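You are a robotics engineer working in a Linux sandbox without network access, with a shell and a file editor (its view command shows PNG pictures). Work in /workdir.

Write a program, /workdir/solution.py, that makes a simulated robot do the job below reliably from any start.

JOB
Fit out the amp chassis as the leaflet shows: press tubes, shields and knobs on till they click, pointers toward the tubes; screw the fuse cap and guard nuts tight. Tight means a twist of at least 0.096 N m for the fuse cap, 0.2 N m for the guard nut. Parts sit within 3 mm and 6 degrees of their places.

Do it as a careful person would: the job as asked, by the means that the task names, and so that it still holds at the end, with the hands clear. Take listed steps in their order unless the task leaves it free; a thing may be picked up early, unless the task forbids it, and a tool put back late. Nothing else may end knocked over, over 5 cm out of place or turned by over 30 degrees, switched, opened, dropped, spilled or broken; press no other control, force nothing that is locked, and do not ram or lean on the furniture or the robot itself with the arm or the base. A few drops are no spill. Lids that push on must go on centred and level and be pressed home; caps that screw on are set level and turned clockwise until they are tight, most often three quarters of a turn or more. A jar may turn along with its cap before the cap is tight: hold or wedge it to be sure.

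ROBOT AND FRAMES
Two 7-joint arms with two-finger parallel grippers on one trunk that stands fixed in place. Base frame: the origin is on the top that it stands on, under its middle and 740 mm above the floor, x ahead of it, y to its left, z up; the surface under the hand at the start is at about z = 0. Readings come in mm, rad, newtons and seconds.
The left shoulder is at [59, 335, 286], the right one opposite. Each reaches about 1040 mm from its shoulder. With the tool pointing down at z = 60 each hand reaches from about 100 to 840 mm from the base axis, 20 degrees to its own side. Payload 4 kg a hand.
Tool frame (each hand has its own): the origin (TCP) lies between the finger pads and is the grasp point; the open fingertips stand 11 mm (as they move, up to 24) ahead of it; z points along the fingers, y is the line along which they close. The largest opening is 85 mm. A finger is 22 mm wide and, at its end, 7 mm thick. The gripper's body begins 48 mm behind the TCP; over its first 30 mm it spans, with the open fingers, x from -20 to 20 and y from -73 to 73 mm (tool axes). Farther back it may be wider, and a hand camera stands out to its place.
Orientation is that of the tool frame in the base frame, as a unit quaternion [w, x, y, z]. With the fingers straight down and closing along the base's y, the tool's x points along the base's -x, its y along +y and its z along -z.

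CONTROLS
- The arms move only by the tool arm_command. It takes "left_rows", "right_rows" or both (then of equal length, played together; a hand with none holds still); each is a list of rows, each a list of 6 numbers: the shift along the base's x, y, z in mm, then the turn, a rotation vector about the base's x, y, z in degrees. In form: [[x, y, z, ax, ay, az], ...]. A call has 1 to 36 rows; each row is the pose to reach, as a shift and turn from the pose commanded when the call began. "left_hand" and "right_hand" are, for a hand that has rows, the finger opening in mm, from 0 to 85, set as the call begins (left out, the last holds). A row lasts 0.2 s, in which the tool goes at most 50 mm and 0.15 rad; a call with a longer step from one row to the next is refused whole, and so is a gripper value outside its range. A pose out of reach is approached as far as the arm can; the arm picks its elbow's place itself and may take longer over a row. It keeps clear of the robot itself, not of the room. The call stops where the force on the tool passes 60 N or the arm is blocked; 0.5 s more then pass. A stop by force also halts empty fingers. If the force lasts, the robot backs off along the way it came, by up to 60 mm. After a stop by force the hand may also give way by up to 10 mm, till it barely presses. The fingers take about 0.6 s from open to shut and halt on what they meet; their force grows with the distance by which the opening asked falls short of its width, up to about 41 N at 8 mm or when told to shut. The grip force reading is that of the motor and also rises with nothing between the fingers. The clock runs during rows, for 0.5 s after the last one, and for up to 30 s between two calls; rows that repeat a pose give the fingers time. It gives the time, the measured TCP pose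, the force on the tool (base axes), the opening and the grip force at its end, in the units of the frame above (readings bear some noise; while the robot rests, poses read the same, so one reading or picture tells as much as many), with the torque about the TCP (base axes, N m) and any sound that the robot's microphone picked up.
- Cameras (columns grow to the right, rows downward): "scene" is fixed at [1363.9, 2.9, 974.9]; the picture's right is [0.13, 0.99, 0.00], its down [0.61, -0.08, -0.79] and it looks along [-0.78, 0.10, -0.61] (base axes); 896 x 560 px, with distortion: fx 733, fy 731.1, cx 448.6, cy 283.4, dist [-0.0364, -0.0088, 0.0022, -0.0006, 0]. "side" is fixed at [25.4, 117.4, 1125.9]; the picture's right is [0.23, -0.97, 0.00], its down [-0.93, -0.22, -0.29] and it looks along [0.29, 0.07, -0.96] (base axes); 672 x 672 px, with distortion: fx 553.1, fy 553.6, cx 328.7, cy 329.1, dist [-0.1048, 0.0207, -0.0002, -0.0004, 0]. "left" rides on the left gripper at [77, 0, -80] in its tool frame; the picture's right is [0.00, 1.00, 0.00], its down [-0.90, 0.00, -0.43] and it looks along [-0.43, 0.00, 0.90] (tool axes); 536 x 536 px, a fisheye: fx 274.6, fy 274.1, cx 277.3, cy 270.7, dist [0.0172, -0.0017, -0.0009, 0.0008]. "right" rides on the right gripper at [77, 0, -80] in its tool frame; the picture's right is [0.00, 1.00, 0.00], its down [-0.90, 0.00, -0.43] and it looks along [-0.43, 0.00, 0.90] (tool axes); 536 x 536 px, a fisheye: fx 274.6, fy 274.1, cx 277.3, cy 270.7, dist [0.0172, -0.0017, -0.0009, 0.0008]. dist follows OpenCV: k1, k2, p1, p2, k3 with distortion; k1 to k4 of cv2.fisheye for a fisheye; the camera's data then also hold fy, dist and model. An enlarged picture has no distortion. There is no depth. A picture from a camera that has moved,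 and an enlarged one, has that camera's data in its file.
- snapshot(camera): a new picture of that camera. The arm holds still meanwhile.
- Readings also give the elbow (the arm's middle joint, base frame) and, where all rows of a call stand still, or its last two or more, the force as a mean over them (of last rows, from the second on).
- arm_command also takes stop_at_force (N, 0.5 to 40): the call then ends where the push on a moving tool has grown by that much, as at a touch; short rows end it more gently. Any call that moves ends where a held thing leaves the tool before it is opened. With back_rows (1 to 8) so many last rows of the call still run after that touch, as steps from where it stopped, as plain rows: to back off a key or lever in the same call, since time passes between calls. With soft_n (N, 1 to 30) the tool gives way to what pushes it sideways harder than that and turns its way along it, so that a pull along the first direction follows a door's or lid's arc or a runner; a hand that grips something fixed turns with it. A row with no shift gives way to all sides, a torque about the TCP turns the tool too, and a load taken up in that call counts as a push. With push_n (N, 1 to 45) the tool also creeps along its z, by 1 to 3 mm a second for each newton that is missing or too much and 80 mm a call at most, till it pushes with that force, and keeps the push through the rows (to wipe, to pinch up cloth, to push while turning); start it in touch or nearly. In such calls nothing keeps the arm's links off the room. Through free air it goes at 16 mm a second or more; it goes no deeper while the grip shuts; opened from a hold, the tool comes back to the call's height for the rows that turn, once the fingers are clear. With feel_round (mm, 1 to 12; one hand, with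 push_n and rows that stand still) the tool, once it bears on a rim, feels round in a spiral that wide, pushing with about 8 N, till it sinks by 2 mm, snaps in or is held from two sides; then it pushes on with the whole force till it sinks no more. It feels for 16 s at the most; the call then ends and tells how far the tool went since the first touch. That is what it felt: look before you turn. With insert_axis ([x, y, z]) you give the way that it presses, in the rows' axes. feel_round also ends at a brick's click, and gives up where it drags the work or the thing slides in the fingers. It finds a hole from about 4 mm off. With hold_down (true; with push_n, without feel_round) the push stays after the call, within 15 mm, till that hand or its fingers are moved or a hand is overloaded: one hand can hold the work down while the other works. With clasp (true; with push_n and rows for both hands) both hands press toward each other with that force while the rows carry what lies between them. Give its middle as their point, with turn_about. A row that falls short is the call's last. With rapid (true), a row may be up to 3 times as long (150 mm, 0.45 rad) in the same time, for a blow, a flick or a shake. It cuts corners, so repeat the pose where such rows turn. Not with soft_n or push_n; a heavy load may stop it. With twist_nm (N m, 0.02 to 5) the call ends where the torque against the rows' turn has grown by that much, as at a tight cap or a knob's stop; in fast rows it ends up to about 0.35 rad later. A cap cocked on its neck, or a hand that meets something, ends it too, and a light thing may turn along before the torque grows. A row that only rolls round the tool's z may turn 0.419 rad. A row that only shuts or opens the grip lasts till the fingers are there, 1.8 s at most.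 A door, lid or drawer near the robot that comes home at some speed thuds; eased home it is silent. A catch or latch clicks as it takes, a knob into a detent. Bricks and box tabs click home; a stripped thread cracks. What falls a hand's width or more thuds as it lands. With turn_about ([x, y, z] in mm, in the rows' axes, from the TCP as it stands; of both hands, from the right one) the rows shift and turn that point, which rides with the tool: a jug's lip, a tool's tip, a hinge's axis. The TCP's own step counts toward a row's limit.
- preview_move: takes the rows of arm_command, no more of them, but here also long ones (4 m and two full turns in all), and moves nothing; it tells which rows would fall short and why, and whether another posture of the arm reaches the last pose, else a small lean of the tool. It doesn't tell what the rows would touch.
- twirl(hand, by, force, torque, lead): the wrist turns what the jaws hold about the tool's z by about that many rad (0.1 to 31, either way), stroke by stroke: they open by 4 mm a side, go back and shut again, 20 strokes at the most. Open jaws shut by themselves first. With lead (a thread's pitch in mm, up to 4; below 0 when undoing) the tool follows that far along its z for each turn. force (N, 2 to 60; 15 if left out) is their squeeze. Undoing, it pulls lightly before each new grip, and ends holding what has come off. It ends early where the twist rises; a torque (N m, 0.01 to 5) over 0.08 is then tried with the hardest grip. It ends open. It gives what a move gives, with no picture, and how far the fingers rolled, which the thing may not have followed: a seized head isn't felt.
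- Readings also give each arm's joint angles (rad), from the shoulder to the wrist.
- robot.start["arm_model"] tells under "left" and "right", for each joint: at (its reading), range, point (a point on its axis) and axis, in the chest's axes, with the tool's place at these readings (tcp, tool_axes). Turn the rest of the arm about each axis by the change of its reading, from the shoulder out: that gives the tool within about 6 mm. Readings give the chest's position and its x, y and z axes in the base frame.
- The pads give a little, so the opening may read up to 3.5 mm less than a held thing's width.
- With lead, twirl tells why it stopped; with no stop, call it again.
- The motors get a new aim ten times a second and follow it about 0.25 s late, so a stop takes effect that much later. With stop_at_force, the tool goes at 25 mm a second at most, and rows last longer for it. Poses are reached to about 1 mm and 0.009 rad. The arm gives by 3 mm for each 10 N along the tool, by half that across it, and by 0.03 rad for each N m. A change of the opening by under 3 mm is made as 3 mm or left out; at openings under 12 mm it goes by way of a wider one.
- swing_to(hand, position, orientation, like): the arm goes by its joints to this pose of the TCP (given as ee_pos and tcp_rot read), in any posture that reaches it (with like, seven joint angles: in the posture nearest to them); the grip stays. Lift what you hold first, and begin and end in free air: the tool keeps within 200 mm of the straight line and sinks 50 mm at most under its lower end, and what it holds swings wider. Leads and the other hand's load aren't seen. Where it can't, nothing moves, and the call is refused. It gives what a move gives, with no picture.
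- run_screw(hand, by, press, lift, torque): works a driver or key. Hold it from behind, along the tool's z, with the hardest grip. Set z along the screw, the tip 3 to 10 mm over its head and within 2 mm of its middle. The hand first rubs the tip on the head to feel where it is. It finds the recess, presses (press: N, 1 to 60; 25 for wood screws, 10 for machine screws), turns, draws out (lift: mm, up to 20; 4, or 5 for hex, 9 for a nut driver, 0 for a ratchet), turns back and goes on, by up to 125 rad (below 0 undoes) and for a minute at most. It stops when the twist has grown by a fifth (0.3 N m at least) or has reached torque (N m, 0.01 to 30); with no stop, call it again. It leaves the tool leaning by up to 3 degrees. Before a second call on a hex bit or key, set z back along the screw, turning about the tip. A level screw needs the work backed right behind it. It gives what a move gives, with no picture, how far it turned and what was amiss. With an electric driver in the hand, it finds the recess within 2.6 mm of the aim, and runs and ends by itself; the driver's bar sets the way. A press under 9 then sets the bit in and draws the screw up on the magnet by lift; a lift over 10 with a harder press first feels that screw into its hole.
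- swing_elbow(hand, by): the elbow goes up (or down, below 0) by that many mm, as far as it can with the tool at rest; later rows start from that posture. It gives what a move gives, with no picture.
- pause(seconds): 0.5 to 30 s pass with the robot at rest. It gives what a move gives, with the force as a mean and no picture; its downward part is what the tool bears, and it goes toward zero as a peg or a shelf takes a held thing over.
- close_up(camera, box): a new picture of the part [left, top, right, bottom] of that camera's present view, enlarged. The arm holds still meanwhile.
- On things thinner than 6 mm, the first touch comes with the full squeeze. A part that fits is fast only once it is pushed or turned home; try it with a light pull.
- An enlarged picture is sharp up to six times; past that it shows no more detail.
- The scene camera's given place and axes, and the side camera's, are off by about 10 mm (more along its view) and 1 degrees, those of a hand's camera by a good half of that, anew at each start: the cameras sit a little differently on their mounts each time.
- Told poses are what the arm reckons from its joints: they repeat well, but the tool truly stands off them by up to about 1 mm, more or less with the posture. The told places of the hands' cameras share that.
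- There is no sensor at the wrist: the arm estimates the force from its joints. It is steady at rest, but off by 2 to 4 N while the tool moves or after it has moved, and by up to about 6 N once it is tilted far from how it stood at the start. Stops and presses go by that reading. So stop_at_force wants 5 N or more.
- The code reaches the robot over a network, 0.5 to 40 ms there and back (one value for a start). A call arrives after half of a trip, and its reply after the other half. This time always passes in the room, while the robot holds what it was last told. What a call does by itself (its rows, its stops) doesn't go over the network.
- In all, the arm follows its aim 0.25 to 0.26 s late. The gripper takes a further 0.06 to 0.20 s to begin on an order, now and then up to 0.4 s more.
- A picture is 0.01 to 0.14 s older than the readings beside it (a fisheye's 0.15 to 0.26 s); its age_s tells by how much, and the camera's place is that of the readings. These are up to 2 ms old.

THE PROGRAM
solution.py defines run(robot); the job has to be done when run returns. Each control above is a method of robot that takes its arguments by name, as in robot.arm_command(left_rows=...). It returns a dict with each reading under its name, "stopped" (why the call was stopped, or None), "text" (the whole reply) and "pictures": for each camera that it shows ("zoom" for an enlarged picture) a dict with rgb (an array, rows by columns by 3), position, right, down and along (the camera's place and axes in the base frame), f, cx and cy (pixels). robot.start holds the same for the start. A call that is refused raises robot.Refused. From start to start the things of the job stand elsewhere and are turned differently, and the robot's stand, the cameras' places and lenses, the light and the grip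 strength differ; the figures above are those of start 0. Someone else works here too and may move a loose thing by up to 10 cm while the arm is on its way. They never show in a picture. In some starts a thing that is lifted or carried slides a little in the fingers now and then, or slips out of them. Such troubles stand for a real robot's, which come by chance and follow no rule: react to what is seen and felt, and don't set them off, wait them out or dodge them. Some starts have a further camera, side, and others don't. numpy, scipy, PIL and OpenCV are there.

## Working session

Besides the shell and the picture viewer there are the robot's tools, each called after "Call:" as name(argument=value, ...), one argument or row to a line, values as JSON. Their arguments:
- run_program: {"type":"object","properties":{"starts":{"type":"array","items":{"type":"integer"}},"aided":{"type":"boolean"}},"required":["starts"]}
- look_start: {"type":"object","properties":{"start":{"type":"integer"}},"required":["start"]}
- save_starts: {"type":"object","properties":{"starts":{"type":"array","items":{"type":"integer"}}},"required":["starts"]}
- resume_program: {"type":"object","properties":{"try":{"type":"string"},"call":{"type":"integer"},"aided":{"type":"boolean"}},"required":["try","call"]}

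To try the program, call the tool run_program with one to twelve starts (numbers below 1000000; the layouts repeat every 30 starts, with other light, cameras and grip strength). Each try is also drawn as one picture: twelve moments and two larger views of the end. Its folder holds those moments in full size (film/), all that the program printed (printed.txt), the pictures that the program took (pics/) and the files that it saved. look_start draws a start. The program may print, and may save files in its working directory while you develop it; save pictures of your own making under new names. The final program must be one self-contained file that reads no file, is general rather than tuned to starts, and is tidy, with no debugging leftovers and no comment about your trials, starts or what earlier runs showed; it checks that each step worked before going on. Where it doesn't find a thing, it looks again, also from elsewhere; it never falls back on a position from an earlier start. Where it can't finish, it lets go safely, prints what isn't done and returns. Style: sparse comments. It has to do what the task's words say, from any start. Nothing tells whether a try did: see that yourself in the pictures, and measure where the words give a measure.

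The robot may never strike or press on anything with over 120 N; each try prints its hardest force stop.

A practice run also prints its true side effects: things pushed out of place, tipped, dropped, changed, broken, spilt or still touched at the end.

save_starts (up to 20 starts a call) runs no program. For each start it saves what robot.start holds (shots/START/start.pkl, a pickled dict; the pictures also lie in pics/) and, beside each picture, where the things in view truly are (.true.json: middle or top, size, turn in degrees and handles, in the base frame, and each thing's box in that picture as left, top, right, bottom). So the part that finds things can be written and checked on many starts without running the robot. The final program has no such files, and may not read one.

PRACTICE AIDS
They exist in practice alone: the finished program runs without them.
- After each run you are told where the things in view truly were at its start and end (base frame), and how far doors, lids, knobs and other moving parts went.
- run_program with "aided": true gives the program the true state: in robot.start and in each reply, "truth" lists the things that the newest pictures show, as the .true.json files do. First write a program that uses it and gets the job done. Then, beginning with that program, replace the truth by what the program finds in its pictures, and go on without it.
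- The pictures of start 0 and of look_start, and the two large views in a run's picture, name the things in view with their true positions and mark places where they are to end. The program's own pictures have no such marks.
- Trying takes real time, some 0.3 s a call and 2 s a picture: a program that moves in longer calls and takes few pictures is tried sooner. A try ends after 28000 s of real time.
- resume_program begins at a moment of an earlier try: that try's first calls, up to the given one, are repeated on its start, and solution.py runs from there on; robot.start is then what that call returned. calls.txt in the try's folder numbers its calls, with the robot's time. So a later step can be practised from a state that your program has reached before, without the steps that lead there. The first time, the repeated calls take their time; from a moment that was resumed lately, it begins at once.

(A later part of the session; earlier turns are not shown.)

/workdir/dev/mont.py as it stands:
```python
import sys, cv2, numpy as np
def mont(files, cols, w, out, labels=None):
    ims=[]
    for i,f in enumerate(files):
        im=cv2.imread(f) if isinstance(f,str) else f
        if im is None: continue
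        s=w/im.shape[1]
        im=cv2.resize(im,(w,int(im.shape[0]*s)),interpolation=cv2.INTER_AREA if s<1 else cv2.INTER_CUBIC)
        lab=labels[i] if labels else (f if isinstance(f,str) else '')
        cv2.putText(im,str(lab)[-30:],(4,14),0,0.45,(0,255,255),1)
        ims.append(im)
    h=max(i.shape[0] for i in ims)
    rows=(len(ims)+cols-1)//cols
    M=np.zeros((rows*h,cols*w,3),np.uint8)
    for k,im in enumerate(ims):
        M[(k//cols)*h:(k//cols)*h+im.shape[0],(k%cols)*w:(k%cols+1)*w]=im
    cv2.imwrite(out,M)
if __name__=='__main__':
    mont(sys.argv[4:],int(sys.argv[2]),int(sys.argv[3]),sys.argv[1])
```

```bash
cd /workdir; ls; ls dev; ls runs
```

```text
dev
pics
runs
shots
solution.py
start0
view
ba.py
ba2.py
base0.py
cal.py
d.py
e10.py
e11.py
exp_common.py
fake.py
meas.py
mont.py
mount0.pkl
p1_core.py
p2_cam.py
p3_world.py
p4_arm.py
poses0.pkl
rig0.py
show.sh
truth.py
003_start0
004_start0
005_start0
005_start30
005_start60
006_start0
007_start0
007_start25
008_start0
008_start30
008_start60
009_start0
009_start30
009_start60
010_start0
010_start30
010_start60
011_start100
011_start101
011_start90
011_start91
011_start92
011_start93
011_start94
011_start95
011_start96
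011_start97
011_start98
011_start99
012_start102
012_start103
012_start104
012_start105
012_start106
012_start107
012_start108
012_start109
012_start110
012_start124
013_start111
013_start112
013_start113
013_start114
013_start115
013_start116
013_start117
013_start118
013_start119
013_start131
```

```bash
cd /workdir; cat dev/p1_core.py dev/p2_cam.py dev/p3_world.py
```

```text
import functools
import itertools
import cv2
import numpy as np
from scipy.optimize import least_squares
from scipy.spatial.transform import Rotation

cv2.setNumThreads(1)
UP = np.array([0.0, 0.0, 1.0])
DOWN = np.diag([-1.0, 1.0, -1.0])
HANDS = ("left", "right")


class Trouble(Exception):
    """A step did not work."""


# ---------------------------------------------------------------- frames

def vec(*a):
    return np.array(a, float)


def unit(v):
    return v / (np.linalg.norm(v, axis=-1, keepdims=True) + 1e-12)


def norm(v):
    return np.linalg.norm(v, axis=-1)


def turn(axis, degrees=None):
    v = np.asarray(axis, float) if degrees is None else unit(np.asarray(axis, float)) * np.radians(degrees)
    return Rotation.from_rotvec(v).as_matrix()


def rotvec(R):
    return Rotation.from_matrix(R).as_rotvec()


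def frame(p=(0, 0, 0), R=None):
    T = np.eye(4)
    T[:3, 3] = p
    if R is not None:
        T[:3, :3] = R
    return T


def flat_frame(x, y, yaw, z=0.0):
    return frame((x, y, z), turn(UP, yaw))


def inv(T):
    return frame(-T[:3, :3].T @ T[:3, 3], T[:3, :3].T)


def apply(T, P):
    return np.asarray(P, float) @ T[:3, :3].T + T[:3, 3]


def shifted(T, d):
    return frame(T[:3, 3] + d, T[:3, :3])


def tool_frame(p, z, y):
    z = unit(z)
    y = unit(y - z * (y @ z))
    return frame(p, np.column_stack([np.cross(y, z), y, z]))


def axis_frame(p, z):
    return tool_frame(p, z, np.cross(z, UP) if abs(z[2]) < 0.95 * norm(z) else vec(0, 1, 0))


def angle(a, b):
    return np.degrees(np.arccos(np.clip(np.sum(unit(a) * unit(b), -1), -1, 1)))


def yaw_of(T):
    return np.degrees(np.arctan2(T[1, 0], T[0, 0]))


def wrap(degrees):
    return (degrees + 180.0) % 360.0 - 180.0


def blend(A, B, s):
    return frame(A[:3, 3] + s * (B[:3, 3] - A[:3, 3]), turn(s * rotvec(B[:3, :3] @ A[:3, :3].T)) @ A[:3, :3])


def spin(axis, a):
    """Rotation matrices about the y (1) or z (2) axis for an array of angles."""
    R = np.zeros(np.shape(a) + (3, 3))
    i, j = (0, 1) if axis == 2 else (2, 0)
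    R[..., axis, axis] = 1
    R[..., i, i] = R[..., j, j] = np.cos(a)
    R[..., j, i] = np.sin(a)
    R[..., i, j] = -np.sin(a)
    return R


# ---------------------------------------------------------------- kinematics

class Kinematics:
    """A shoulder-elbow-wrist arm, from the model that the robot tells."""

    def __init__(self, model, chest):
        P = np.array(model["point"] + [model["tcp"]], float) + chest
        A = unit(np.array(model["axis"], float))
        tool = np.array(model["tool_axes"], float).T
        for i in range(7):
            R = turn(-A[i] * model["at"][i])
            P[i + 1:] = (P[i + 1:] - P[i]) @ R.T + P[i]
            A[i + 1:] = A[i + 1:] @ R.T
            tool = R @ tool
        self.kind = np.abs(A).argmax(1)
        self.sign = np.sign(A[np.arange(7), self.kind])
        self.base, self.links, self.tool = P[0], np.diff(P, axis=0), np.round(tool)
        self.shoulder = vec(P[0, 0], P[0, 1], P[1, 2])
        self.upper, self.fore, self.hand = P[3, 2] - P[1, 2], P[5, 2] - P[3, 2], P[7, 2] - P[5, 2]
        self.low, self.high = np.array(model["range"]).T

    def forward(self, q):
        """Points on the joints and the TCP, joint axes and the tool's axes; q may be a batch."""
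        q = np.asarray(q, float)
        R = np.broadcast_to(np.eye(3), q.shape[:-1] + (3, 3))
        P, A = [np.broadcast_to(self.base, q.shape[:-1] + (3,))], []
        for i in range(7):
            A.append(R[..., self.kind[i]] * self.sign[i])
            R = R @ spin(self.kind[i], self.sign[i] * q[..., i])
            P.append(P[-1] + R @ self.links[i])
        return np.stack(P, -2), np.stack(A, -2), R @ self.tool

    def slack(self, q):
        return np.minimum(q - self.low, self.high - q).min(-1)

    def track(self, q, T, rounds=4):
        """The postures nearest to q that put the tool at T."""
        q = np.array(q, float)
        for _ in range(rounds):
            P, A, R = self.forward(q)
            J = np.concatenate([np.cross(A, P[..., 7:, :] - P[..., :7, :]) / 300, A], -1)
            e = np.concatenate([(T[:3, 3] - P[..., 7, :]) / 300,
                                np.cross(R.swapaxes(-1, -2), T[:3, :3].T).sum(-2) / 2], -1)
            q += (J @ np.linalg.solve(J.swapaxes(-1, -2) @ J + 1e-4 * np.eye(6), e[..., None]))[..., 0]
        return q, norm(e) < 0.01

    def postures(self, T, swivels=(0, -20, 20, -40, 40, -60, 60, -80, 80)):
        """Postures within the joint limits for a tool pose, and how far their elbows swing out."""
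        reach = T[:3, 3] - self.hand * T[:3, 2] - self.shoulder
        d = norm(reach)
        along = (self.upper ** 2 - self.fore ** 2 + d * d) / (2 * d)
        if d > self.upper + self.fore - 12 or abs(along) >= self.upper:
            return np.zeros((0, 7)), np.zeros(0)
        n = reach / d
        a = unit(UP - n * n[2])
        s = np.radians(np.array(swivels, float))[:, None]
        elbow = along * n + np.sqrt(self.upper ** 2 - along ** 2) * (a * np.cos(s) + np.cross(n, a) * np.sin(s))
        u, f = unit(elbow), unit(reach - elbow)
        out = []
        for b1, b2 in itertools.product((1, -1), (1, -1)):
            q1, q2 = np.arctan2(b1 * u[:, 1], b1 * u[:, 0]), b1 * np.arccos(u[:, 2])
            R = spin(2, q1) @ spin(1, q2)
            g = np.einsum("nji,nj->ni", R, f)
            q3, q4 = np.arctan2(g[:, 1], g[:, 0]), np.arccos(np.clip(g[:, 2], -1, 1))
            M = (R @ spin(2, q3) @ spin(1, q4)).swapaxes(1, 2) @ T[:3, :3] @ self.tool.T
            q5, q6 = np.arctan2(b2 * M[:, 1, 2], b2 * M[:, 0, 2]), b2 * np.arccos(np.clip(M[:, 2, 2], -1, 1))
            q7 = np.arctan2(b2 * M[:, 2, 1], -b2 * M[:, 2, 0])
            out.append(np.column_stack([q1, q2, q3, q4, q5, q6, q7]) * self.sign)
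        q, swing = np.concatenate(out), np.tile(np.abs(s[:, 0]), 4)
        ok = self.slack(q) > 0.04
        return q[ok], swing[ok]


# ---------------------------------------------------------------- cameras

MOUNT = frame((77, 0, -80), np.column_stack([(0, 1, 0), unit(vec(-0.9026, 0, -0.4305)), unit(vec(-0.4305, 0, 0.9026))]))
AIM = -0.14


class View:
    """An enlarged picture from a hand's camera (x right, y down, z ahead) and the tool's pose at the time."""

    def __init__(self, picture, mount):
        axes = np.column_stack([picture["right"], picture["down"], picture["along"]])
        self.tool = frame(picture["position"], Rotation.from_matrix(axes).as_matrix()) @ inv(MOUNT)
        self.pose = self.tool @ mount
        self.rgb, self.f, self.c = picture["rgb"], picture["f"], vec(picture["cx"], picture["cy"]) - 0.5

    def project(self, P):
        X = (P - self.pose[:3, 3]) @ self.pose[:3, :3]
        return X[..., :2] / np.maximum(X[..., 2:], 1.0) * self.f + self.c

    def inside(self, uv, border=3):
        return ((uv > border) & (uv < len(self.rgb) - 1 - border)).all(-1)


def pixels(image, uv):
    """Bilinear samples of an image at any array of points."""
    flat = np.ascontiguousarray(uv, np.float32).reshape(-1, 2)
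    n = len(flat)
    flat = np.concatenate([flat, np.zeros((-n % 256 or 256, 2), np.float32)]).reshape(-1, 256, 2)
    out = cv2.remap(image, flat, None, cv2.INTER_LINEAR, borderMode=cv2.BORDER_REPLICATE)
    return out.reshape((-1,) + image.shape[2:])[:n].reshape(uv.shape[:-1] + image.shape[2:])


# ---------------------------------------------------------------- things

def box(x0, x1, y0, y1, z0, z1):
    return (x0 + x1) / 2, (y0 + y1) / 2, (z0 + z1) / 2, (x1 - x0) / 2, (y1 - y0) / 2, (z1 - z0) / 2, 0


def post(z0, z1, r, x=0, y=0):
    return x, y, (z0 + z1) / 2, 0, 0, (z1 - z0) / 2, r


DECK = 54
SEATS = {"power tube": [(59, 114), (59, 62)], "rectifier": [(59, 10)], "guard": [(59, 62)],
         "guard nut": [(59, 184), (59, -60)], "preamp tube": [(-15, 45), (-15, 105), (-15, 165)],
         "shield": [(-15, 45), (-15, 105), (-15, 165)], "fuse": [(-71, -160)], "fuse cap": [(-71, -160)],
         "knob": [(-77, 50), (-77, -15), (-77, -80)]}

# A part's frame has its origin in its foot and z toward its top; a knob points along x.
SOLIDS = {
    "power tube": [post(0, 12, 10), post(12, 37.5, 16.5), post(37.5, 86, 15), post(86, 94, 10)],
    "rectifier": [post(0, 12, 10), post(12, 45, 16.5), post(45, 85, 19), post(85, 103, 13)],
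    "preamp tube": [post(0, 6, 6.5), post(6, 52, 10.5), post(52, 59, 6)],
    "shield": [post(0, 62, 16)],
    "guard nut": [post(0, 13, 12.5)],
    "fuse cap": [post(0, 23, 12.2)],
    "fuse": [post(0, 32, 3)],
    "knob": [post(0, 8, 11.5), box(-14, 18, -6, 6, 6, 21)],
    "guard": [box(-23, 23, -85, 85, 100, 115), box(-23, 23, 82, 85, 0, 115), box(-23, 23, -85, -82, 0, 115),
              box(-23, 23, 85, 138, 0, 2), box(-23, 23, -138, -85, 0, 2)],
    "chassis": [box(-105, 105, -210, 210, 0, DECK), box(4, 108, -212, -114, DECK, 132),
                box(-47, 10, -100, -36, DECK, 108), post(DECK, 68, 10, -71, -160), post(68, 75, 6.5, -71, -160),
                post(DECK, 62, 7, -71, -193),
                *[post(DECK, 68, 17, *s) for s in SEATS["power tube"] + SEATS["rectifier"]],
                *[post(DECK, 72, 13, *s) for s in SEATS["shield"]],
                *[post(DECK, 74, 3, *s) for s in SEATS["guard nut"]],
                *[post(DECK, 70, 3, *s) for s in SEATS["knob"]]],
    "table": [box(-2000, 2000, -2000, 2000, -100, 0)],
    "trunk": [post(0, 100, 46, 5), box(-130, 45, -40, 40, 80, 140), box(-170, 0, -30, 30, 140, 700)],
}


class Thing:
    """Boxes and upright cylinders in a frame."""

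    def __init__(self, kind, pose, solids=None):
        self.kind, self.pose = kind, pose
        self.solids = S = np.array(solids or SOLIDS[kind], float)
        half = S[:, 3:6] + S[:, 6:] * (1, 1, 0)
        self.low, self.high = (S[:, :3] - half).min(0), (S[:, :3] + half).max(0)

    @property
    def middle(self):
        return apply(self.pose, (0, 0, self.high[2] / 2))

    @property
    def axis(self):
        return self.pose[:3, 2]

    def distance(self, P, reach=90):
        """Signed distance of points, exact up to reach."""
        L, S = (P - self.pose[:3, 3]) @ self.pose[:3, :3], self.solids
        d = np.maximum(self.low - L, L - self.high).max(-1)
        near = d < reach
        q = np.abs(L[near][:, None] - S[:, :3]) - S[:, 3:6]
        x, y, z = q[..., 0], q[..., 1], q[..., 2]
        side = np.hypot(np.maximum(x, 0), np.maximum(y, 0)) + np.minimum(np.maximum(x, y), 0) - S[:, 6]
        d[near] = (np.hypot(np.maximum(side, 0), np.maximum(z, 0)) + np.minimum(np.maximum(side, z), 0)).min(-1)
        return d

    def skin(self):
        """Points on the surface, in the thing's frame."""
        out = []
        for x, y, z, a, b, c, r in self.solids:
            steps = [np.linspace(-h, h, int(h / 9) + 2) for h in (a, b, c)]
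            flat = ring(r, 8) if r else list(itertools.product(*steps[:2]))
            out += [(x + p[0], y + p[1], z + h) for p in flat for h in steps[2]]
        return np.array(out)


def ring(r, n, z=0.0, x=0.0, y=0.0):
    a = np.arange(n) * 2 * np.pi / n
    return np.column_stack([x + r * np.cos(a), y + r * np.sin(a), np.full(n, z)])


def clearance(P, radii, things, reach=25):
    """The least gap between sets of balls and the things, exact up to reach."""
    gap = np.full(P.shape[:-2], float(reach))
    centre = P.mean(-2)
    size = (norm(P - centre[..., None, :]) + radii).max(-1)
    for thing in things:
        near = thing.distance(centre, 0) < size + reach
        if near.any():
            gap[near] = np.minimum(gap[near], (thing.distance(P[near], reach + radii) - radii).min(-1))
    return gap


def tip(width):
    """How far the fingertips stand ahead of the TCP."""
    return np.sqrt(57.5 ** 2 - (width / 2 - 5.7) ** 2) - 33


@functools.lru_cache(64)
def hand_balls(width):
    """The gripper as rows of x, y, z and radius in the tool frame."""
    w, t = width / 2, tip(width)
    finger = [(x, w + y, t - z, 0) for x in (-11, -4, 4, 11) for y in (0, 7.5) for z in (0, 6, 13, 21, 30)]
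    for a, b, x, r in (((w + 7, t - 12), (w + 7, t - 32), 6, 5.5), ((w + 14, t - 39), (w + 24, t - 47), 8, 8),
                       ((w + 24, t - 47), (53 + 0.24 * w, -62 - 0.56 * w), 8, 9), ((w + 4, t - 48), (13, -62), 12, 7.5)):
        finger += [(s * x, *p, r) for p in np.linspace(a, b, 3) for s in (-1, 1)]
    finger += [(0, 23, -68, 20), (0, 36, -88, 20), (-42, 5, -92, 14), (-42, 5, -108, 14), (58, 28, -155, 22)]
    body = [(0, 0, -68, 20), (80, 0, -94, 22), (80, 0, -104, 22), (50, 0, -112, 15), (58, 0, -155, 22),
            *[(*p, 12) for p in ring(28, 8, -111)], *[(0, 0, z, 42) for z in (-140, -170, -200)]]
    return np.vstack([finger, np.array(finger) * (1, -1, 1, 1), body])
```

```bash
cd /workdir; cat dev/p4_arm.py dev/e11.py
```

```text
# ---------------------------------------------------------------- arms

class Arm:
    """One arm with its gripper and camera: readings, moves, and ways that keep clear of the things."""

    def __init__(self, cell, name):
        self.cell, self.name = cell, name
        self.side = 1 if name == "left" else -1
        self.kin = Kinematics(cell.now["arm_model"][name], vec(*cell.now["chest position"]))
        self.lens = {k: cell.now["pictures"][name][k] for k in ("f", "cx", "cy")}
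        self.mount, self.offsets = MOUNT, []
        self.held = self.in_hand = None
        x, y, z = self.kin.shoulder
        self.column = Thing("column", frame((x, y, 0)), [post(0, z - 100, 50), post(z - 100, z + 45, 62)])

    def read(self, key):
        return np.array(self.cell.now[self.name + "_" + key], float)

    @property
    def told(self):
        w, *xyz = self.read("tcp_rot")
        return frame(self.read("ee_pos"), Rotation.from_quat([*xyz, w]).as_matrix())

    @property
    def bias(self):
        return np.mean(self.offsets, 0) if self.offsets else np.zeros(3)

    @property
    def pose(self):
        return shifted(self.told, self.bias)

    @property
    def q(self):
        return self.read("joint angles")

    @property
    def width(self):
        return float(self.read("width"))

    def balls(self, width=None, load=True):
        rows = hand_balls(round(min(self.width if width is None else width, 85)))
        if load and self.held:
            P = apply(self.in_hand, self.held.skin())
            rows = np.vstack([rows, np.column_stack([P, np.zeros(len(P))])])
        return rows[:, :3], rows[:, 3]

    def as_things(self):
        P = self.kin.forward(self.q)[0]
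        links = [Thing("link", axis_frame(a, b - a), [post(-50, norm(b - a) + 50, 58)])
                 for a, b in ((self.kin.shoulder, P[3]), (P[3], P[5]))]
        hand = [box(-53, 98, -46, 46, -170, -76), box(-20, 20, -75, 75, -110, 25), post(-360, -100, 52)]
        return [*links, self.column, Thing("hand", self.pose, hand)]

    def obstacles(self, skip=()):
        other = [t for arm in self.cell.arms if arm is not self for t in arm.as_things()]
        return [t for t in self.cell.things if t is not self.held and t not in skip] + other + [self.column]

    def link_gap(self, Q, things):
        P = self.kin.forward(Q)[0]
        s = np.linspace(0, 1, 8)[:, None]
        wrist = P[..., 5:6, :] + (P[..., 7:, :] - P[..., 5:6, :]) * s[1:3]
        links = [P[..., 3:4, :] + (P[..., k:k + 1, :] - P[..., 3:4, :]) * part for k, part in ((1, s[:5]), (5, s))]
        things = [t for t in things if t is not self.column]
        return clearance(np.concatenate([*links, wrist], -2), vec(*[58] * 13, 48, 48), things, 40)

    def gap(self, Q, things, width=None):
        """The least gap between the arm with its load and the things, for each posture."""
        (P, _, R), (B, radii) = self.kin.forward(Q), self.balls(width)
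        return np.minimum(clearance(B @ R.swapaxes(-1, -2) + P[..., 7:, :], radii, things), self.link_gap(Q, things))

    def posture(self, poses, things, near=None):
        """The best posture at the first pose from which the tool can go on through the others, and its cost."""
        Q, swing = self.kin.postures(poses[0])
        slack, ok, follow = self.kin.slack(Q), np.ones(len(Q), bool), Q
        for T in poses[1:]:
            follow, reached = self.kin.track(follow, T)
            slack, ok = np.minimum(slack, self.kin.slack(follow)), ok & reached
        ok &= slack > 0.1
        if ok.any():
            ok[ok] = np.minimum(self.link_gap(Q[ok], things), self.link_gap(follow[ok], things)) > 12
        if not ok.any():
            return None, np.inf
        away = np.abs(Q - (self.q if near is None else near))
        cost = 0.6 * swing + 0.25 * away.max(1) + 0.08 * away.sum(1) + 3 * np.maximum(0, 0.4 - slack) + 2 * (Q[:, 1] < -0.5)
        best = np.where(ok, cost, np.inf).argmin()
        return self.kin.track(Q[best], poses[0])[0], cost[best]

    def route(self, goal):
        """Postures, joined by straight lines in the joints, that lead to the goal."""
        things, start = self.obstacles(), self.q
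        ends = self.gap(np.array([start, goal]), things)

        def free(a, b):
            Q = np.linspace(a, b, int(np.abs(b - a).sum() / 0.05) + 2)
            room = np.minimum(ends[0] + 30 * np.abs(Q - start).sum(1), ends[1] + 30 * np.abs(Q - goal).sum(1))
            need = np.minimum(room - 2, 22)
            return all((self.gap(Q[k::4], things) > need[k::4]).all() for k in range(min(4, len(Q))))

        def raised(q, by):
            P, _, R = self.kin.forward(q)
            for s in (0.33, 0.67, 1):
                q = self.kin.track(q, frame(P[7] + UP * by * s, R))[0]
            return np.clip(q, self.kin.low + 0.05, self.kin.high - 0.05)

        if free(start, goal):
            return [goal]
        for lift in (60, 130, 220):
            a, b = raised(start, lift), raised(goal, lift)
            for way in ([start, a, goal], [start, b, goal], [start, a, b, goal]):
                if all(free(*pair) for pair in zip(way, way[1:])):
                    return way[1:]
        firsts = [w for w in ([raised(start, 100)], []) if not w or free(start, w[0])][0]
        lasts = [w for w in ([raised(goal, 100)], []) if not w or free(w[0], goal)][0]
        a, b = (firsts or [start])[0], (lasts or [goal])[0]
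        rng = np.random.default_rng(0)
        vias = np.clip((a + b) / 2 + rng.normal(size=(300, 7)) * np.linspace(0.2, 1.0, 300)[:, None],
                       self.kin.low + 0.1, self.kin.high - 0.1)
        vias = vias[(self.gap(vias, things) > 24) & (self.kin.forward(vias)[0][:, 7, 0] > 100)]
        for via in vias[:60]:
            if free(a, via) and free(via, b):
                return [*firsts, via, *lasts, goal]
        raise Trouble(f"the {self.name} arm finds no free way")

    def travel(self, goal):
        for q in self.route(goal):
            self.swing(q)

    def swing(self, goal):
        start = self.q
        if np.abs(goal - start).max() < 0.01:
            return
        P, _, R = self.kin.forward(np.linspace(start, goal, 13))
        path = P[:, 7]
        if norm(path - np.linspace(path[0], path[-1], 13)).max() > 160 or path[:, 2].min() < path[::12, 2].min() - 35:
            self.swing((start + goal) / 2)
            return self.swing(goal)
        *xyz, w = Rotation.from_matrix(R[-1]).as_quat()
        try:
            self.cell.call("swing_to", hand=self.name, position=(path[-1] - self.bias).tolist(),
                           orientation=[w, *xyz], like=goal.tolist())
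        except self.cell.robot.Refused:
            raise Trouble(f"the {self.name} arm cannot swing there") from None
        if norm(self.kin.forward(self.q)[0][3] - P[-1, 3]) > 90 or norm(self.pose[:3, 3] - path[-1]) > 12:
            raise Trouble(f"the {self.name} arm stopped on its way")

    def command(self, rows, width=None, **options):
        if width is not None:
            options[self.name + "_hand"] = float(np.clip(width, 0, 85))
        return self.cell.call("arm_command", **{self.name + "_rows": np.array(rows, float).tolist()}, **options)

    def line(self, T, step=40, rest=0, **options):
        """Move the tool straight to a pose."""
        now = self.pose
        move = np.r_[T[:3, 3] - now[:3, 3], np.degrees(rotvec(T[:3, :3] @ now[:3, :3].T))]
        n = min(int(max(norm(move[:3]) / step, norm(move[3:]) / 8)) + 1, 36 - rest)
        return self.command([move * min(i / n, 1) for i in range(1, n + rest + 1)], **options)

    def grip(self, width, rows=2):
        return self.command([[0] * 6] * rows, width)

    def picture(self, half=130, aim=AIM):
        """An enlarged picture, half a box wide in pixels, aimed so many radians below the camera's axis."""
        u, v = self.lens["cx"], self.lens["cy"] + self.lens["f"] * aim
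        reply = self.cell.call("close_up", camera=self.name, box=[int(k) for k in (u - half, v - half, u + half, v + half)])
        view = View(reply["pictures"]["zoom"], self.mount)
        self.offsets = self.offsets[-30:] + [view.tool[:3, 3] - self.told[:3, 3]]
        return view

    def eye_pose(self, target, distance, yaw, lean=0.0, roll=0.0):
        """The tool pose from which the camera looks at a point."""
        R = turn(UP, yaw) @ turn((1, 0, 0), roll) @ turn((0, 1, 0), lean) @ DOWN
        return frame(target - R @ apply(MOUNT, distance * vec(0, np.sin(AIM), np.cos(AIM))), R)
import pickle,os,time
class Cell:
    def __init__(s,robot):
        s.robot=robot; s.now=dict(robot.start); s.things=[]; s.arms=[Arm(s,h) for h in HANDS]; s.f=open('log.txt','w')
    def log(s,*a): print(*a,file=s.f,flush=True)
    def call(s,name,**kw):
        h=kw.get('hand'); q0=s.now.get(f'{h}_joint angles')
        try: r=getattr(s.robot,name)(**kw)
        except s.robot.Refused as e: s.log('REFUSED',name,np.round(q0,2),np.round(kw.get('like',0),2),[a.q.round(2) for a in s.arms]); raise
        if name=='swing_to' and np.abs(np.array(r[h+'_joint angles'])-kw['like']).max()>.5: s.log('OFF',h,np.round(q0,2),np.round(kw['like'],2),r[h+'_joint angles'],r['stopped'])
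        pass; s.now.update({k:v for k,v in r.items() if k!='pictures'}); s.last=r; return r
def run(robot):
    c=Cell(robot); rng=np.random.default_rng(int(abs(robot.start['pictures']['left']['rgb'].sum()))); known=[]; shots=[]
    def note(T):
        for t in T:
            if not any(k['name']==t['name'] and norm(vec(*k['centre'])-t['centre'])<12 for k in known):
                known.append(t)
                if t['name']!='amp chassis' and t['name']!='tube guard':
                    c.things.append(Thing('x',frame((*t['centre'][:2],0)),[post(0,t['foot_top_z'][1],20 if t['tilt']<10 else max(t['size'])/2)]))
    note(robot.start['truth'])
    ch=[t for t in known if t['name']=='amp chassis'][0]; cx,cy=ch['centre'][:2]; CH=flat_frame(cx,cy,ch['yaw']+90)
    g=[t for t in known if t['name']=='tube guard']
    c.things+=[Thing('chassis',CH),Thing('table',frame((0,0,25))),Thing('trunk',np.eye(4)),
               Thing('leaflet',frame((cx+115,cy,0),turn((0,1,0),25)),[box(0,200,-270,290,-100,330)]),Thing('bin',frame((cx,cy,0)),[box(-200,350,-750,-350,0,135)])]
    os.makedirs('im',exist_ok=True)
    def shoot(arm,tag,half):
        t0=time.time(); v=arm.picture(half); n=len(shots); cv2.imwrite(f'im/{n}.png',v.rgb[...,::-1])
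        shots.append(dict(tag=tag,hand=arm.name,tool=v.tool,f=v.f,c=v.c,q=arm.q,w=arm.width,truth=c.last['truth'],t=c.now['t'],told=arm.told)); note(c.last['truth'])
        if 0:
            r=c.call('snapshot',camera=arm.name); shots[-1]['snap']=dict({k:v for k,v in r['pictures'][arm.name].items() if k!='rgb'},truth=r['truth']); note(r['truth'])
        pickle.dump(shots,open('shots.pkl','wb'))
    def view(arm,tag,P,d,half,yaws=None,lean=(-12,28),roll=15,jit=25):
        things=arm.obstacles(); best=[]
        for k in range(60):
            yaw=rng.uniform(-180,180) if yaws is None or k>30 else yaws+rng.uniform(-15,15)
            T=arm.eye_pose(P+np.r_[rng.uniform(-jit,jit,2),0],d+k*2.5,yaw,rng.uniform(*lean),rng.uniform(-roll,roll))
            B,r=arm.balls(85)
            if clearance(apply(T,B)[None],r,things)[0]<22: continue
            q,cost=arm.posture([T],things)
            if q is not None: best.append((cost,q))
            if len(best)>=3: break
        if not best: return c.log('no view',tag,P)
        try: arm.travel(min(best,key=lambda b:b[0])[1])
        except Trouble as e: return c.log('trouble',tag,e)
        arm.grip(rng.choice([85,85,60,45,32]) if rng.random()<.3 else None,1); shoot(arm,tag,half-15)
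    def park(arm):
        q,_=arm.posture([frame((300,560*arm.side,380),turn(UP,90*arm.side)@DOWN)],arm.obstacles())
        try: arm.travel(q)
        except Trouble as e: c.log('park',e,arm.q); arm.line(shifted(arm.pose,vec(-50,0,120))); arm.travel(q)
    for arm in c.arms: shoot(arm,'start',200)
    for arm,other in (c.arms,c.arms[::-1]):
        park(other); s=arm.side; c.log(arm.name,c.now['t'])
        for (X,Y),yaw,lean in (((0,90),90,0),((-40,0),135,22),((20,90),180,0),((-60,-90),-135,-12),((0,60),-90,20),((-30,0),-45,0),((20,100),0,10),((-20,50),45,-12)):
            view(arm,'chassis',apply(CH,(X,Y,60)),rng.uniform(230,290),150,yaw*s,(lean-4,lean+4),15,15)
        for (x,y),yaw in (((0,0),0),((150,150),0),((150,330),30),((0,480),60),((-160,470),120),((-170,250),150),((0,330),90)):
            view(arm,'survey',vec(max(cx+x,120),cy+s*y,10),rng.uniform(380,440),200,yaw*s,(0,22),10,20)
        done=[]
        while True:
            todo=[t for t in known if t['name']!='amp chassis' and (t['centre'][1]-cy)*s>0 and not any(t is d for d in done)]
            if not todo: break
            t=min(todo,key=lambda t:norm(vec(*t['centre'])-arm.pose[:3,3])); done.append(t)
            y0=wrap(yaw_of(arm.pose)-180); sg=-np.sign(wrap(y0-0))
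            for k in range(3): view(arm,t['name'],vec(*t['centre']),rng.uniform(170,270),int(rng.choice([130,150,170])),y0+sg*k*75)
    c.log('end',c.now['t'],len(shots))
```

```bash
cd /workdir; cat dev/d.py dev/cal.py dev/fake.py
```

```text
import os; os.environ.setdefault('OPENBLAS_NUM_THREADS','1')
for _p in ('p1_core','p2_cam','p3_world'): exec(open(f'/workdir/dev/{_p}.py').read())
import pickle,sys,glob,time
sys.path.insert(0,'/workdir/dev')
from mont import mont
np.set_printoptions(precision=2,suppress=True,linewidth=170)
RUNS=sorted([d for d in glob.glob('/workdir/runs/01[123]_*') if not d.endswith(('start94','start101'))],key=lambda d:int(d.split('start')[1])%30)
def mkview(d,i,s,mount=MOUNT,load=True):
    v=View.__new__(View); v.tool=s['tool']; v.pose=v.tool@mount; v.f=s['f']; v.c=s['c']; v.s=s; v.i=i; v.path=f'{d}/im/{i}.png'
    v.rgb=cv2.imread(v.path)[...,::-1].copy() if load else np.zeros((536,1,3),'u1')
    return v
def views(d,cal=True,load=True):
    S=pickle.load(open(d+'/shots.pkl','rb')); C=pickle.load(open(d+'/cal.pkl','rb')) if cal else None
    V=[mkview(d,i,s,C[s['hand']]['mount'] if cal else MOUNT,load) for i,s in enumerate(S)]
    if cal:
        for v in V: v.pose=C[v.s['hand']].get('world',np.eye(4))@v.pose
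    return V
def nudge(T,x): return frame(T[:3,3]+x[:3],turn(np.asarray(x[3:6])/300)@T[:3,:3])
def ortho(v,T,xr,yr,s,grid=0,gamma=1.0,lab=2):
    a=np.arange(xr[0],xr[1],1/s); b=np.arange(yr[0],yr[1],1/s)
    P=T[:3,3]+a[None,:,None]*T[:3,0]+b[:,None,None]*T[:3,1]
    uv=v.project(P); im=pixels(v.rgb,uv)*v.inside(uv,0)[...,None]
    im=(255*(im/255.)**gamma).astype(np.uint8)[...,::-1].copy()
    return gridded(im,xr,yr,s,grid,lab)
def gridded(im,xr,yr,s,grid,lab=2):
    if grid:
        ov=im.copy(); h,w=im.shape[:2]
        for g in range(int(np.ceil(xr[0]/grid))*grid,int(xr[1]),grid):
            x=int(round((g-xr[0])*s)); cv2.line(ov,(x,0),(x,h),(255,255,0) if g%(5*grid)==0 else (0,255,0),1)
            if g%(lab*grid)==0: cv2.putText(im,str(g),(x+1,h-3),0,.38,(255,255,255),1)
        for g in range(int(np.ceil(yr[0]/grid))*grid,int(yr[1]),grid):
            y=int(round((g-yr[0])*s)); cv2.line(ov,(0,y),(w,y),(255,255,0) if g%(5*grid)==0 else (0,255,0),1)
            if g%(lab*grid)==0: cv2.putText(im,str(g),(1,y-2),0,.38,(255,255,255),1)
        im=cv2.addWeighted(im,.8,ov,.2,0)
    return im
exec(open('/workdir/dev/d.py').read())
F=[];G=[]
def add(g,*f): F.append(f); G.append(g)
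for g,y in enumerate((114,62,10)):
    add(g,59,y,2.2,19.65,1); add(g,59,y,12,4.4,-1)
    for k in range(8): a=np.radians(22.5+45*k); add(g,59+8.74*np.cos(a),y+8.74*np.sin(a),14,1.22,-1)
for g,y in enumerate((165,105,45),3): add(g,-15,y,1,17.6,1); add(g,-15,y,18,11.7,-1)
for g,y in enumerate((50,-15,-80),6):
    add(g,-77,y,16,2.3,1); add(g,-57.5,y,0,1.6,1)
    for k in(-4,-3,-2,-1,1,2,3,4,5,-5): a=np.radians(27*k); add(g,-77+19.5*np.cos(a),y+19.5*np.sin(a),0,1.0,1)
add(9,-71,-160,21,6.4,1); add(9,-71,-160,21,4.4,-1); add(9,-71,-193,1.5,6.9,1)
X=np.array([f[:4] for f in F],float); X[:,2]+=DECK; sg=np.array([f[4] for f in F]); G=np.array(G)
if os.path.exists('/workdir/dev/chassisX.npy'): X=np.load('/workdir/dev/chassisX.npy')
RG=ring(1,16)
def pts(CH,X=X): return apply(CH,X[:,None,:3]+X[:,None,3:]*RG)
def normals(v,CH):
    P=pts(CH); uv=v.project(P); t=np.roll(uv,-1,1)-np.roll(uv,1,1); n=unit(np.stack([t[...,1],-t[...,0]],-1)); n*=np.sign(np.sum(n*(uv-uv.mean(1,keepdims=True)),-1))[...,None]; return uv,n
def prep(v):
    v.g=cv2.GaussianBlur(np.sqrt(v.rgb[...,1:].astype('f4').mean(2))*16,(0,0),.7)
def observe(v,CH,w):
    uv,n=normals(v,CH); s=np.arange(-w,w+.1,.25); pr=pixels(v.g,uv[...,None,:]+n[...,None,:]*s[:,None]); g=-(pr[...,4:]-pr[...,:-4])*sg[:,None,None]
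    k=g.argmax(-1); ok=(g.max(-1)>7)&(k>0)&(k<g.shape[-1]-1)&v.inside(uv,6); ok&=(ok.mean(1)>.55)[:,None]
    return ok,uv+n*s[2:-2][k][...,None],n
def calib(V,CH0):
    mount=MOUNT; CH=CH0
    for v in V: prep(v)
    def setp(x):
        m=nudge(MOUNT,x[:6]); C=nudge(CH0,x[6:])
        for v in V: v.pose=v.tool@m
        return m,C
    x=np.zeros(12); prior=np.r_[[.02]*3,[.05]*3,.3,.3,.5,1,1,.1]
    for R in (30,7):
        obs=[]
        for v in V:
            uv,n=normals(v,CH); b=cv2.GaussianBlur(v.g,(0,0),1); gr=np.dstack([cv2.Sobel(b,-1,1,0),cv2.Sobel(b,-1,0,1)])/8; gr/=norm(gr)[...,None]+4
            sh=np.stack(np.meshgrid(*[np.arange(-R,R+1.)]*2),-1).reshape(-1,2)
            for g in range(6):
                c=uv[G==g].mean((0,1))
                if not v.inside(c,30): continue
                sc=-(np.sum(pixels(gr,uv[G==g][:,::2]+sh[:,None,None])*n[G==g][:,::2],-1)*sg[G==g][:,None]).mean((1,2))
                if sc.max()>.25: obs.append((v,g,c+sh[sc.argmax()]))
        def res(x):
            m,C=setp(x); P=pts(C); return np.concatenate([v.project(P[G==g]).mean((0,1))-c for v,g,c in obs]+[x*prior*3])
        for fs in(8,2): x=least_squares(res,x,loss='cauchy',f_scale=fs).x
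        mount,CH=setp(x)
    for w in (3,2.5,2):
        obs=[observe(v,CH,w) for v in V]
        def res(x):
            m,C=setp(x); P=pts(C); return np.concatenate([np.sum((v.project(P)-m)*n,-1)[ok] for v,(ok,m,n) in zip(V,obs)]+[x*prior*3])
        r=least_squares(res,x,loss='cauchy',f_scale=w/4,max_nfev=10); x=r.x; mount,CH=setp(x)
    return dict(mount=mount,chassis=CH,x=x,err=np.median(np.abs(r.fun)),n=len(r.fun))
if __name__=='__main__':
  for d in (sys.argv[1:] or RUNS):
    V=views(d,False); t=[t for t in V[0].s['truth'] if t['name']=='amp chassis'][0]; CH0=flat_frame(*t['centre'][:2],t['yaw']+90); out={}
    for h in HANDS:
        out[h]=c=calib([v for v in V if v.s['hand']==h and v.s['tag']=='chassis'],CH0)
        print(d[-8:],h[0],c['x'].round(1),round(c['err'],2),c['n'],flush=True)
    pickle.dump(out,open(d+'/cal.pkl','wb'))
# kinematic stand-in robot for dry runs
import pickle,json,sys,time
class Fake:
    class Refused(Exception): pass
    def __init__(s,n):
        from truth import truth
        s.start=pickle.load(open(f'/workdir/shots/{n}/start.pkl','rb')); s.start['truth']=truth(n); s.now={k:v for k,v in s.start.items() if k!='pictures'}
        s.kin={h:Kinematics(s.start['arm_model'][h],vec(*s.start['chest position'])) for h in HANDS}; s.n=0
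    def setq(s,h,q):
        P,_,R=s.kin[h].forward(q); *x,w=Rotation.from_matrix(R).as_quat()
        s.now.update({h+'_joint angles':q,h+'_ee_pos':P[7],h+'_tcp_rot':[w,*x]})
    def T(s,h):
        w,*x=s.now[h+'_tcp_rot']; return frame(s.now[h+'_ee_pos'],Rotation.from_quat([*x,w]).as_matrix())
    def reply(s,dt): s.now['t']+=dt; s.n+=1; return dict(s.now,stopped=None,text='')
    def swing_to(s,hand,position,orientation,like):
        d=np.abs(np.array(like)-s.now[hand+'_joint angles']).max(); s.setq(hand,np.array(like)); return s.reply(d/.35+.7)
    def arm_command(s,**k):
        for h in HANDS:
            if h+'_hand' in k: s.now[h+'_width']=k[h+'_hand']
            if h+'_rows' in k:
                T=s.T(h); q=np.array(s.now[h+'_joint angles']); n=len(k[h+'_rows'])
                for r in k[h+'_rows']: q=s.kin[h].track(q,frame(T[:3,3]+r[:3],turn(np.radians(r[3:]))@T[:3,:3]))[0]
                s.setq(h,q)
        return s.reply(.5+.2*n)
    def close_up(s,camera,box):
        C=s.T(camera)@MOUNT
        return dict(s.reply(0),pictures={'zoom':dict(rgb=np.zeros((536,536,3),'u1'),position=C[:3,3],right=C[:3,0],down=C[:3,1],along=C[:3,2],f=440,cx=268,cy=268)})
```

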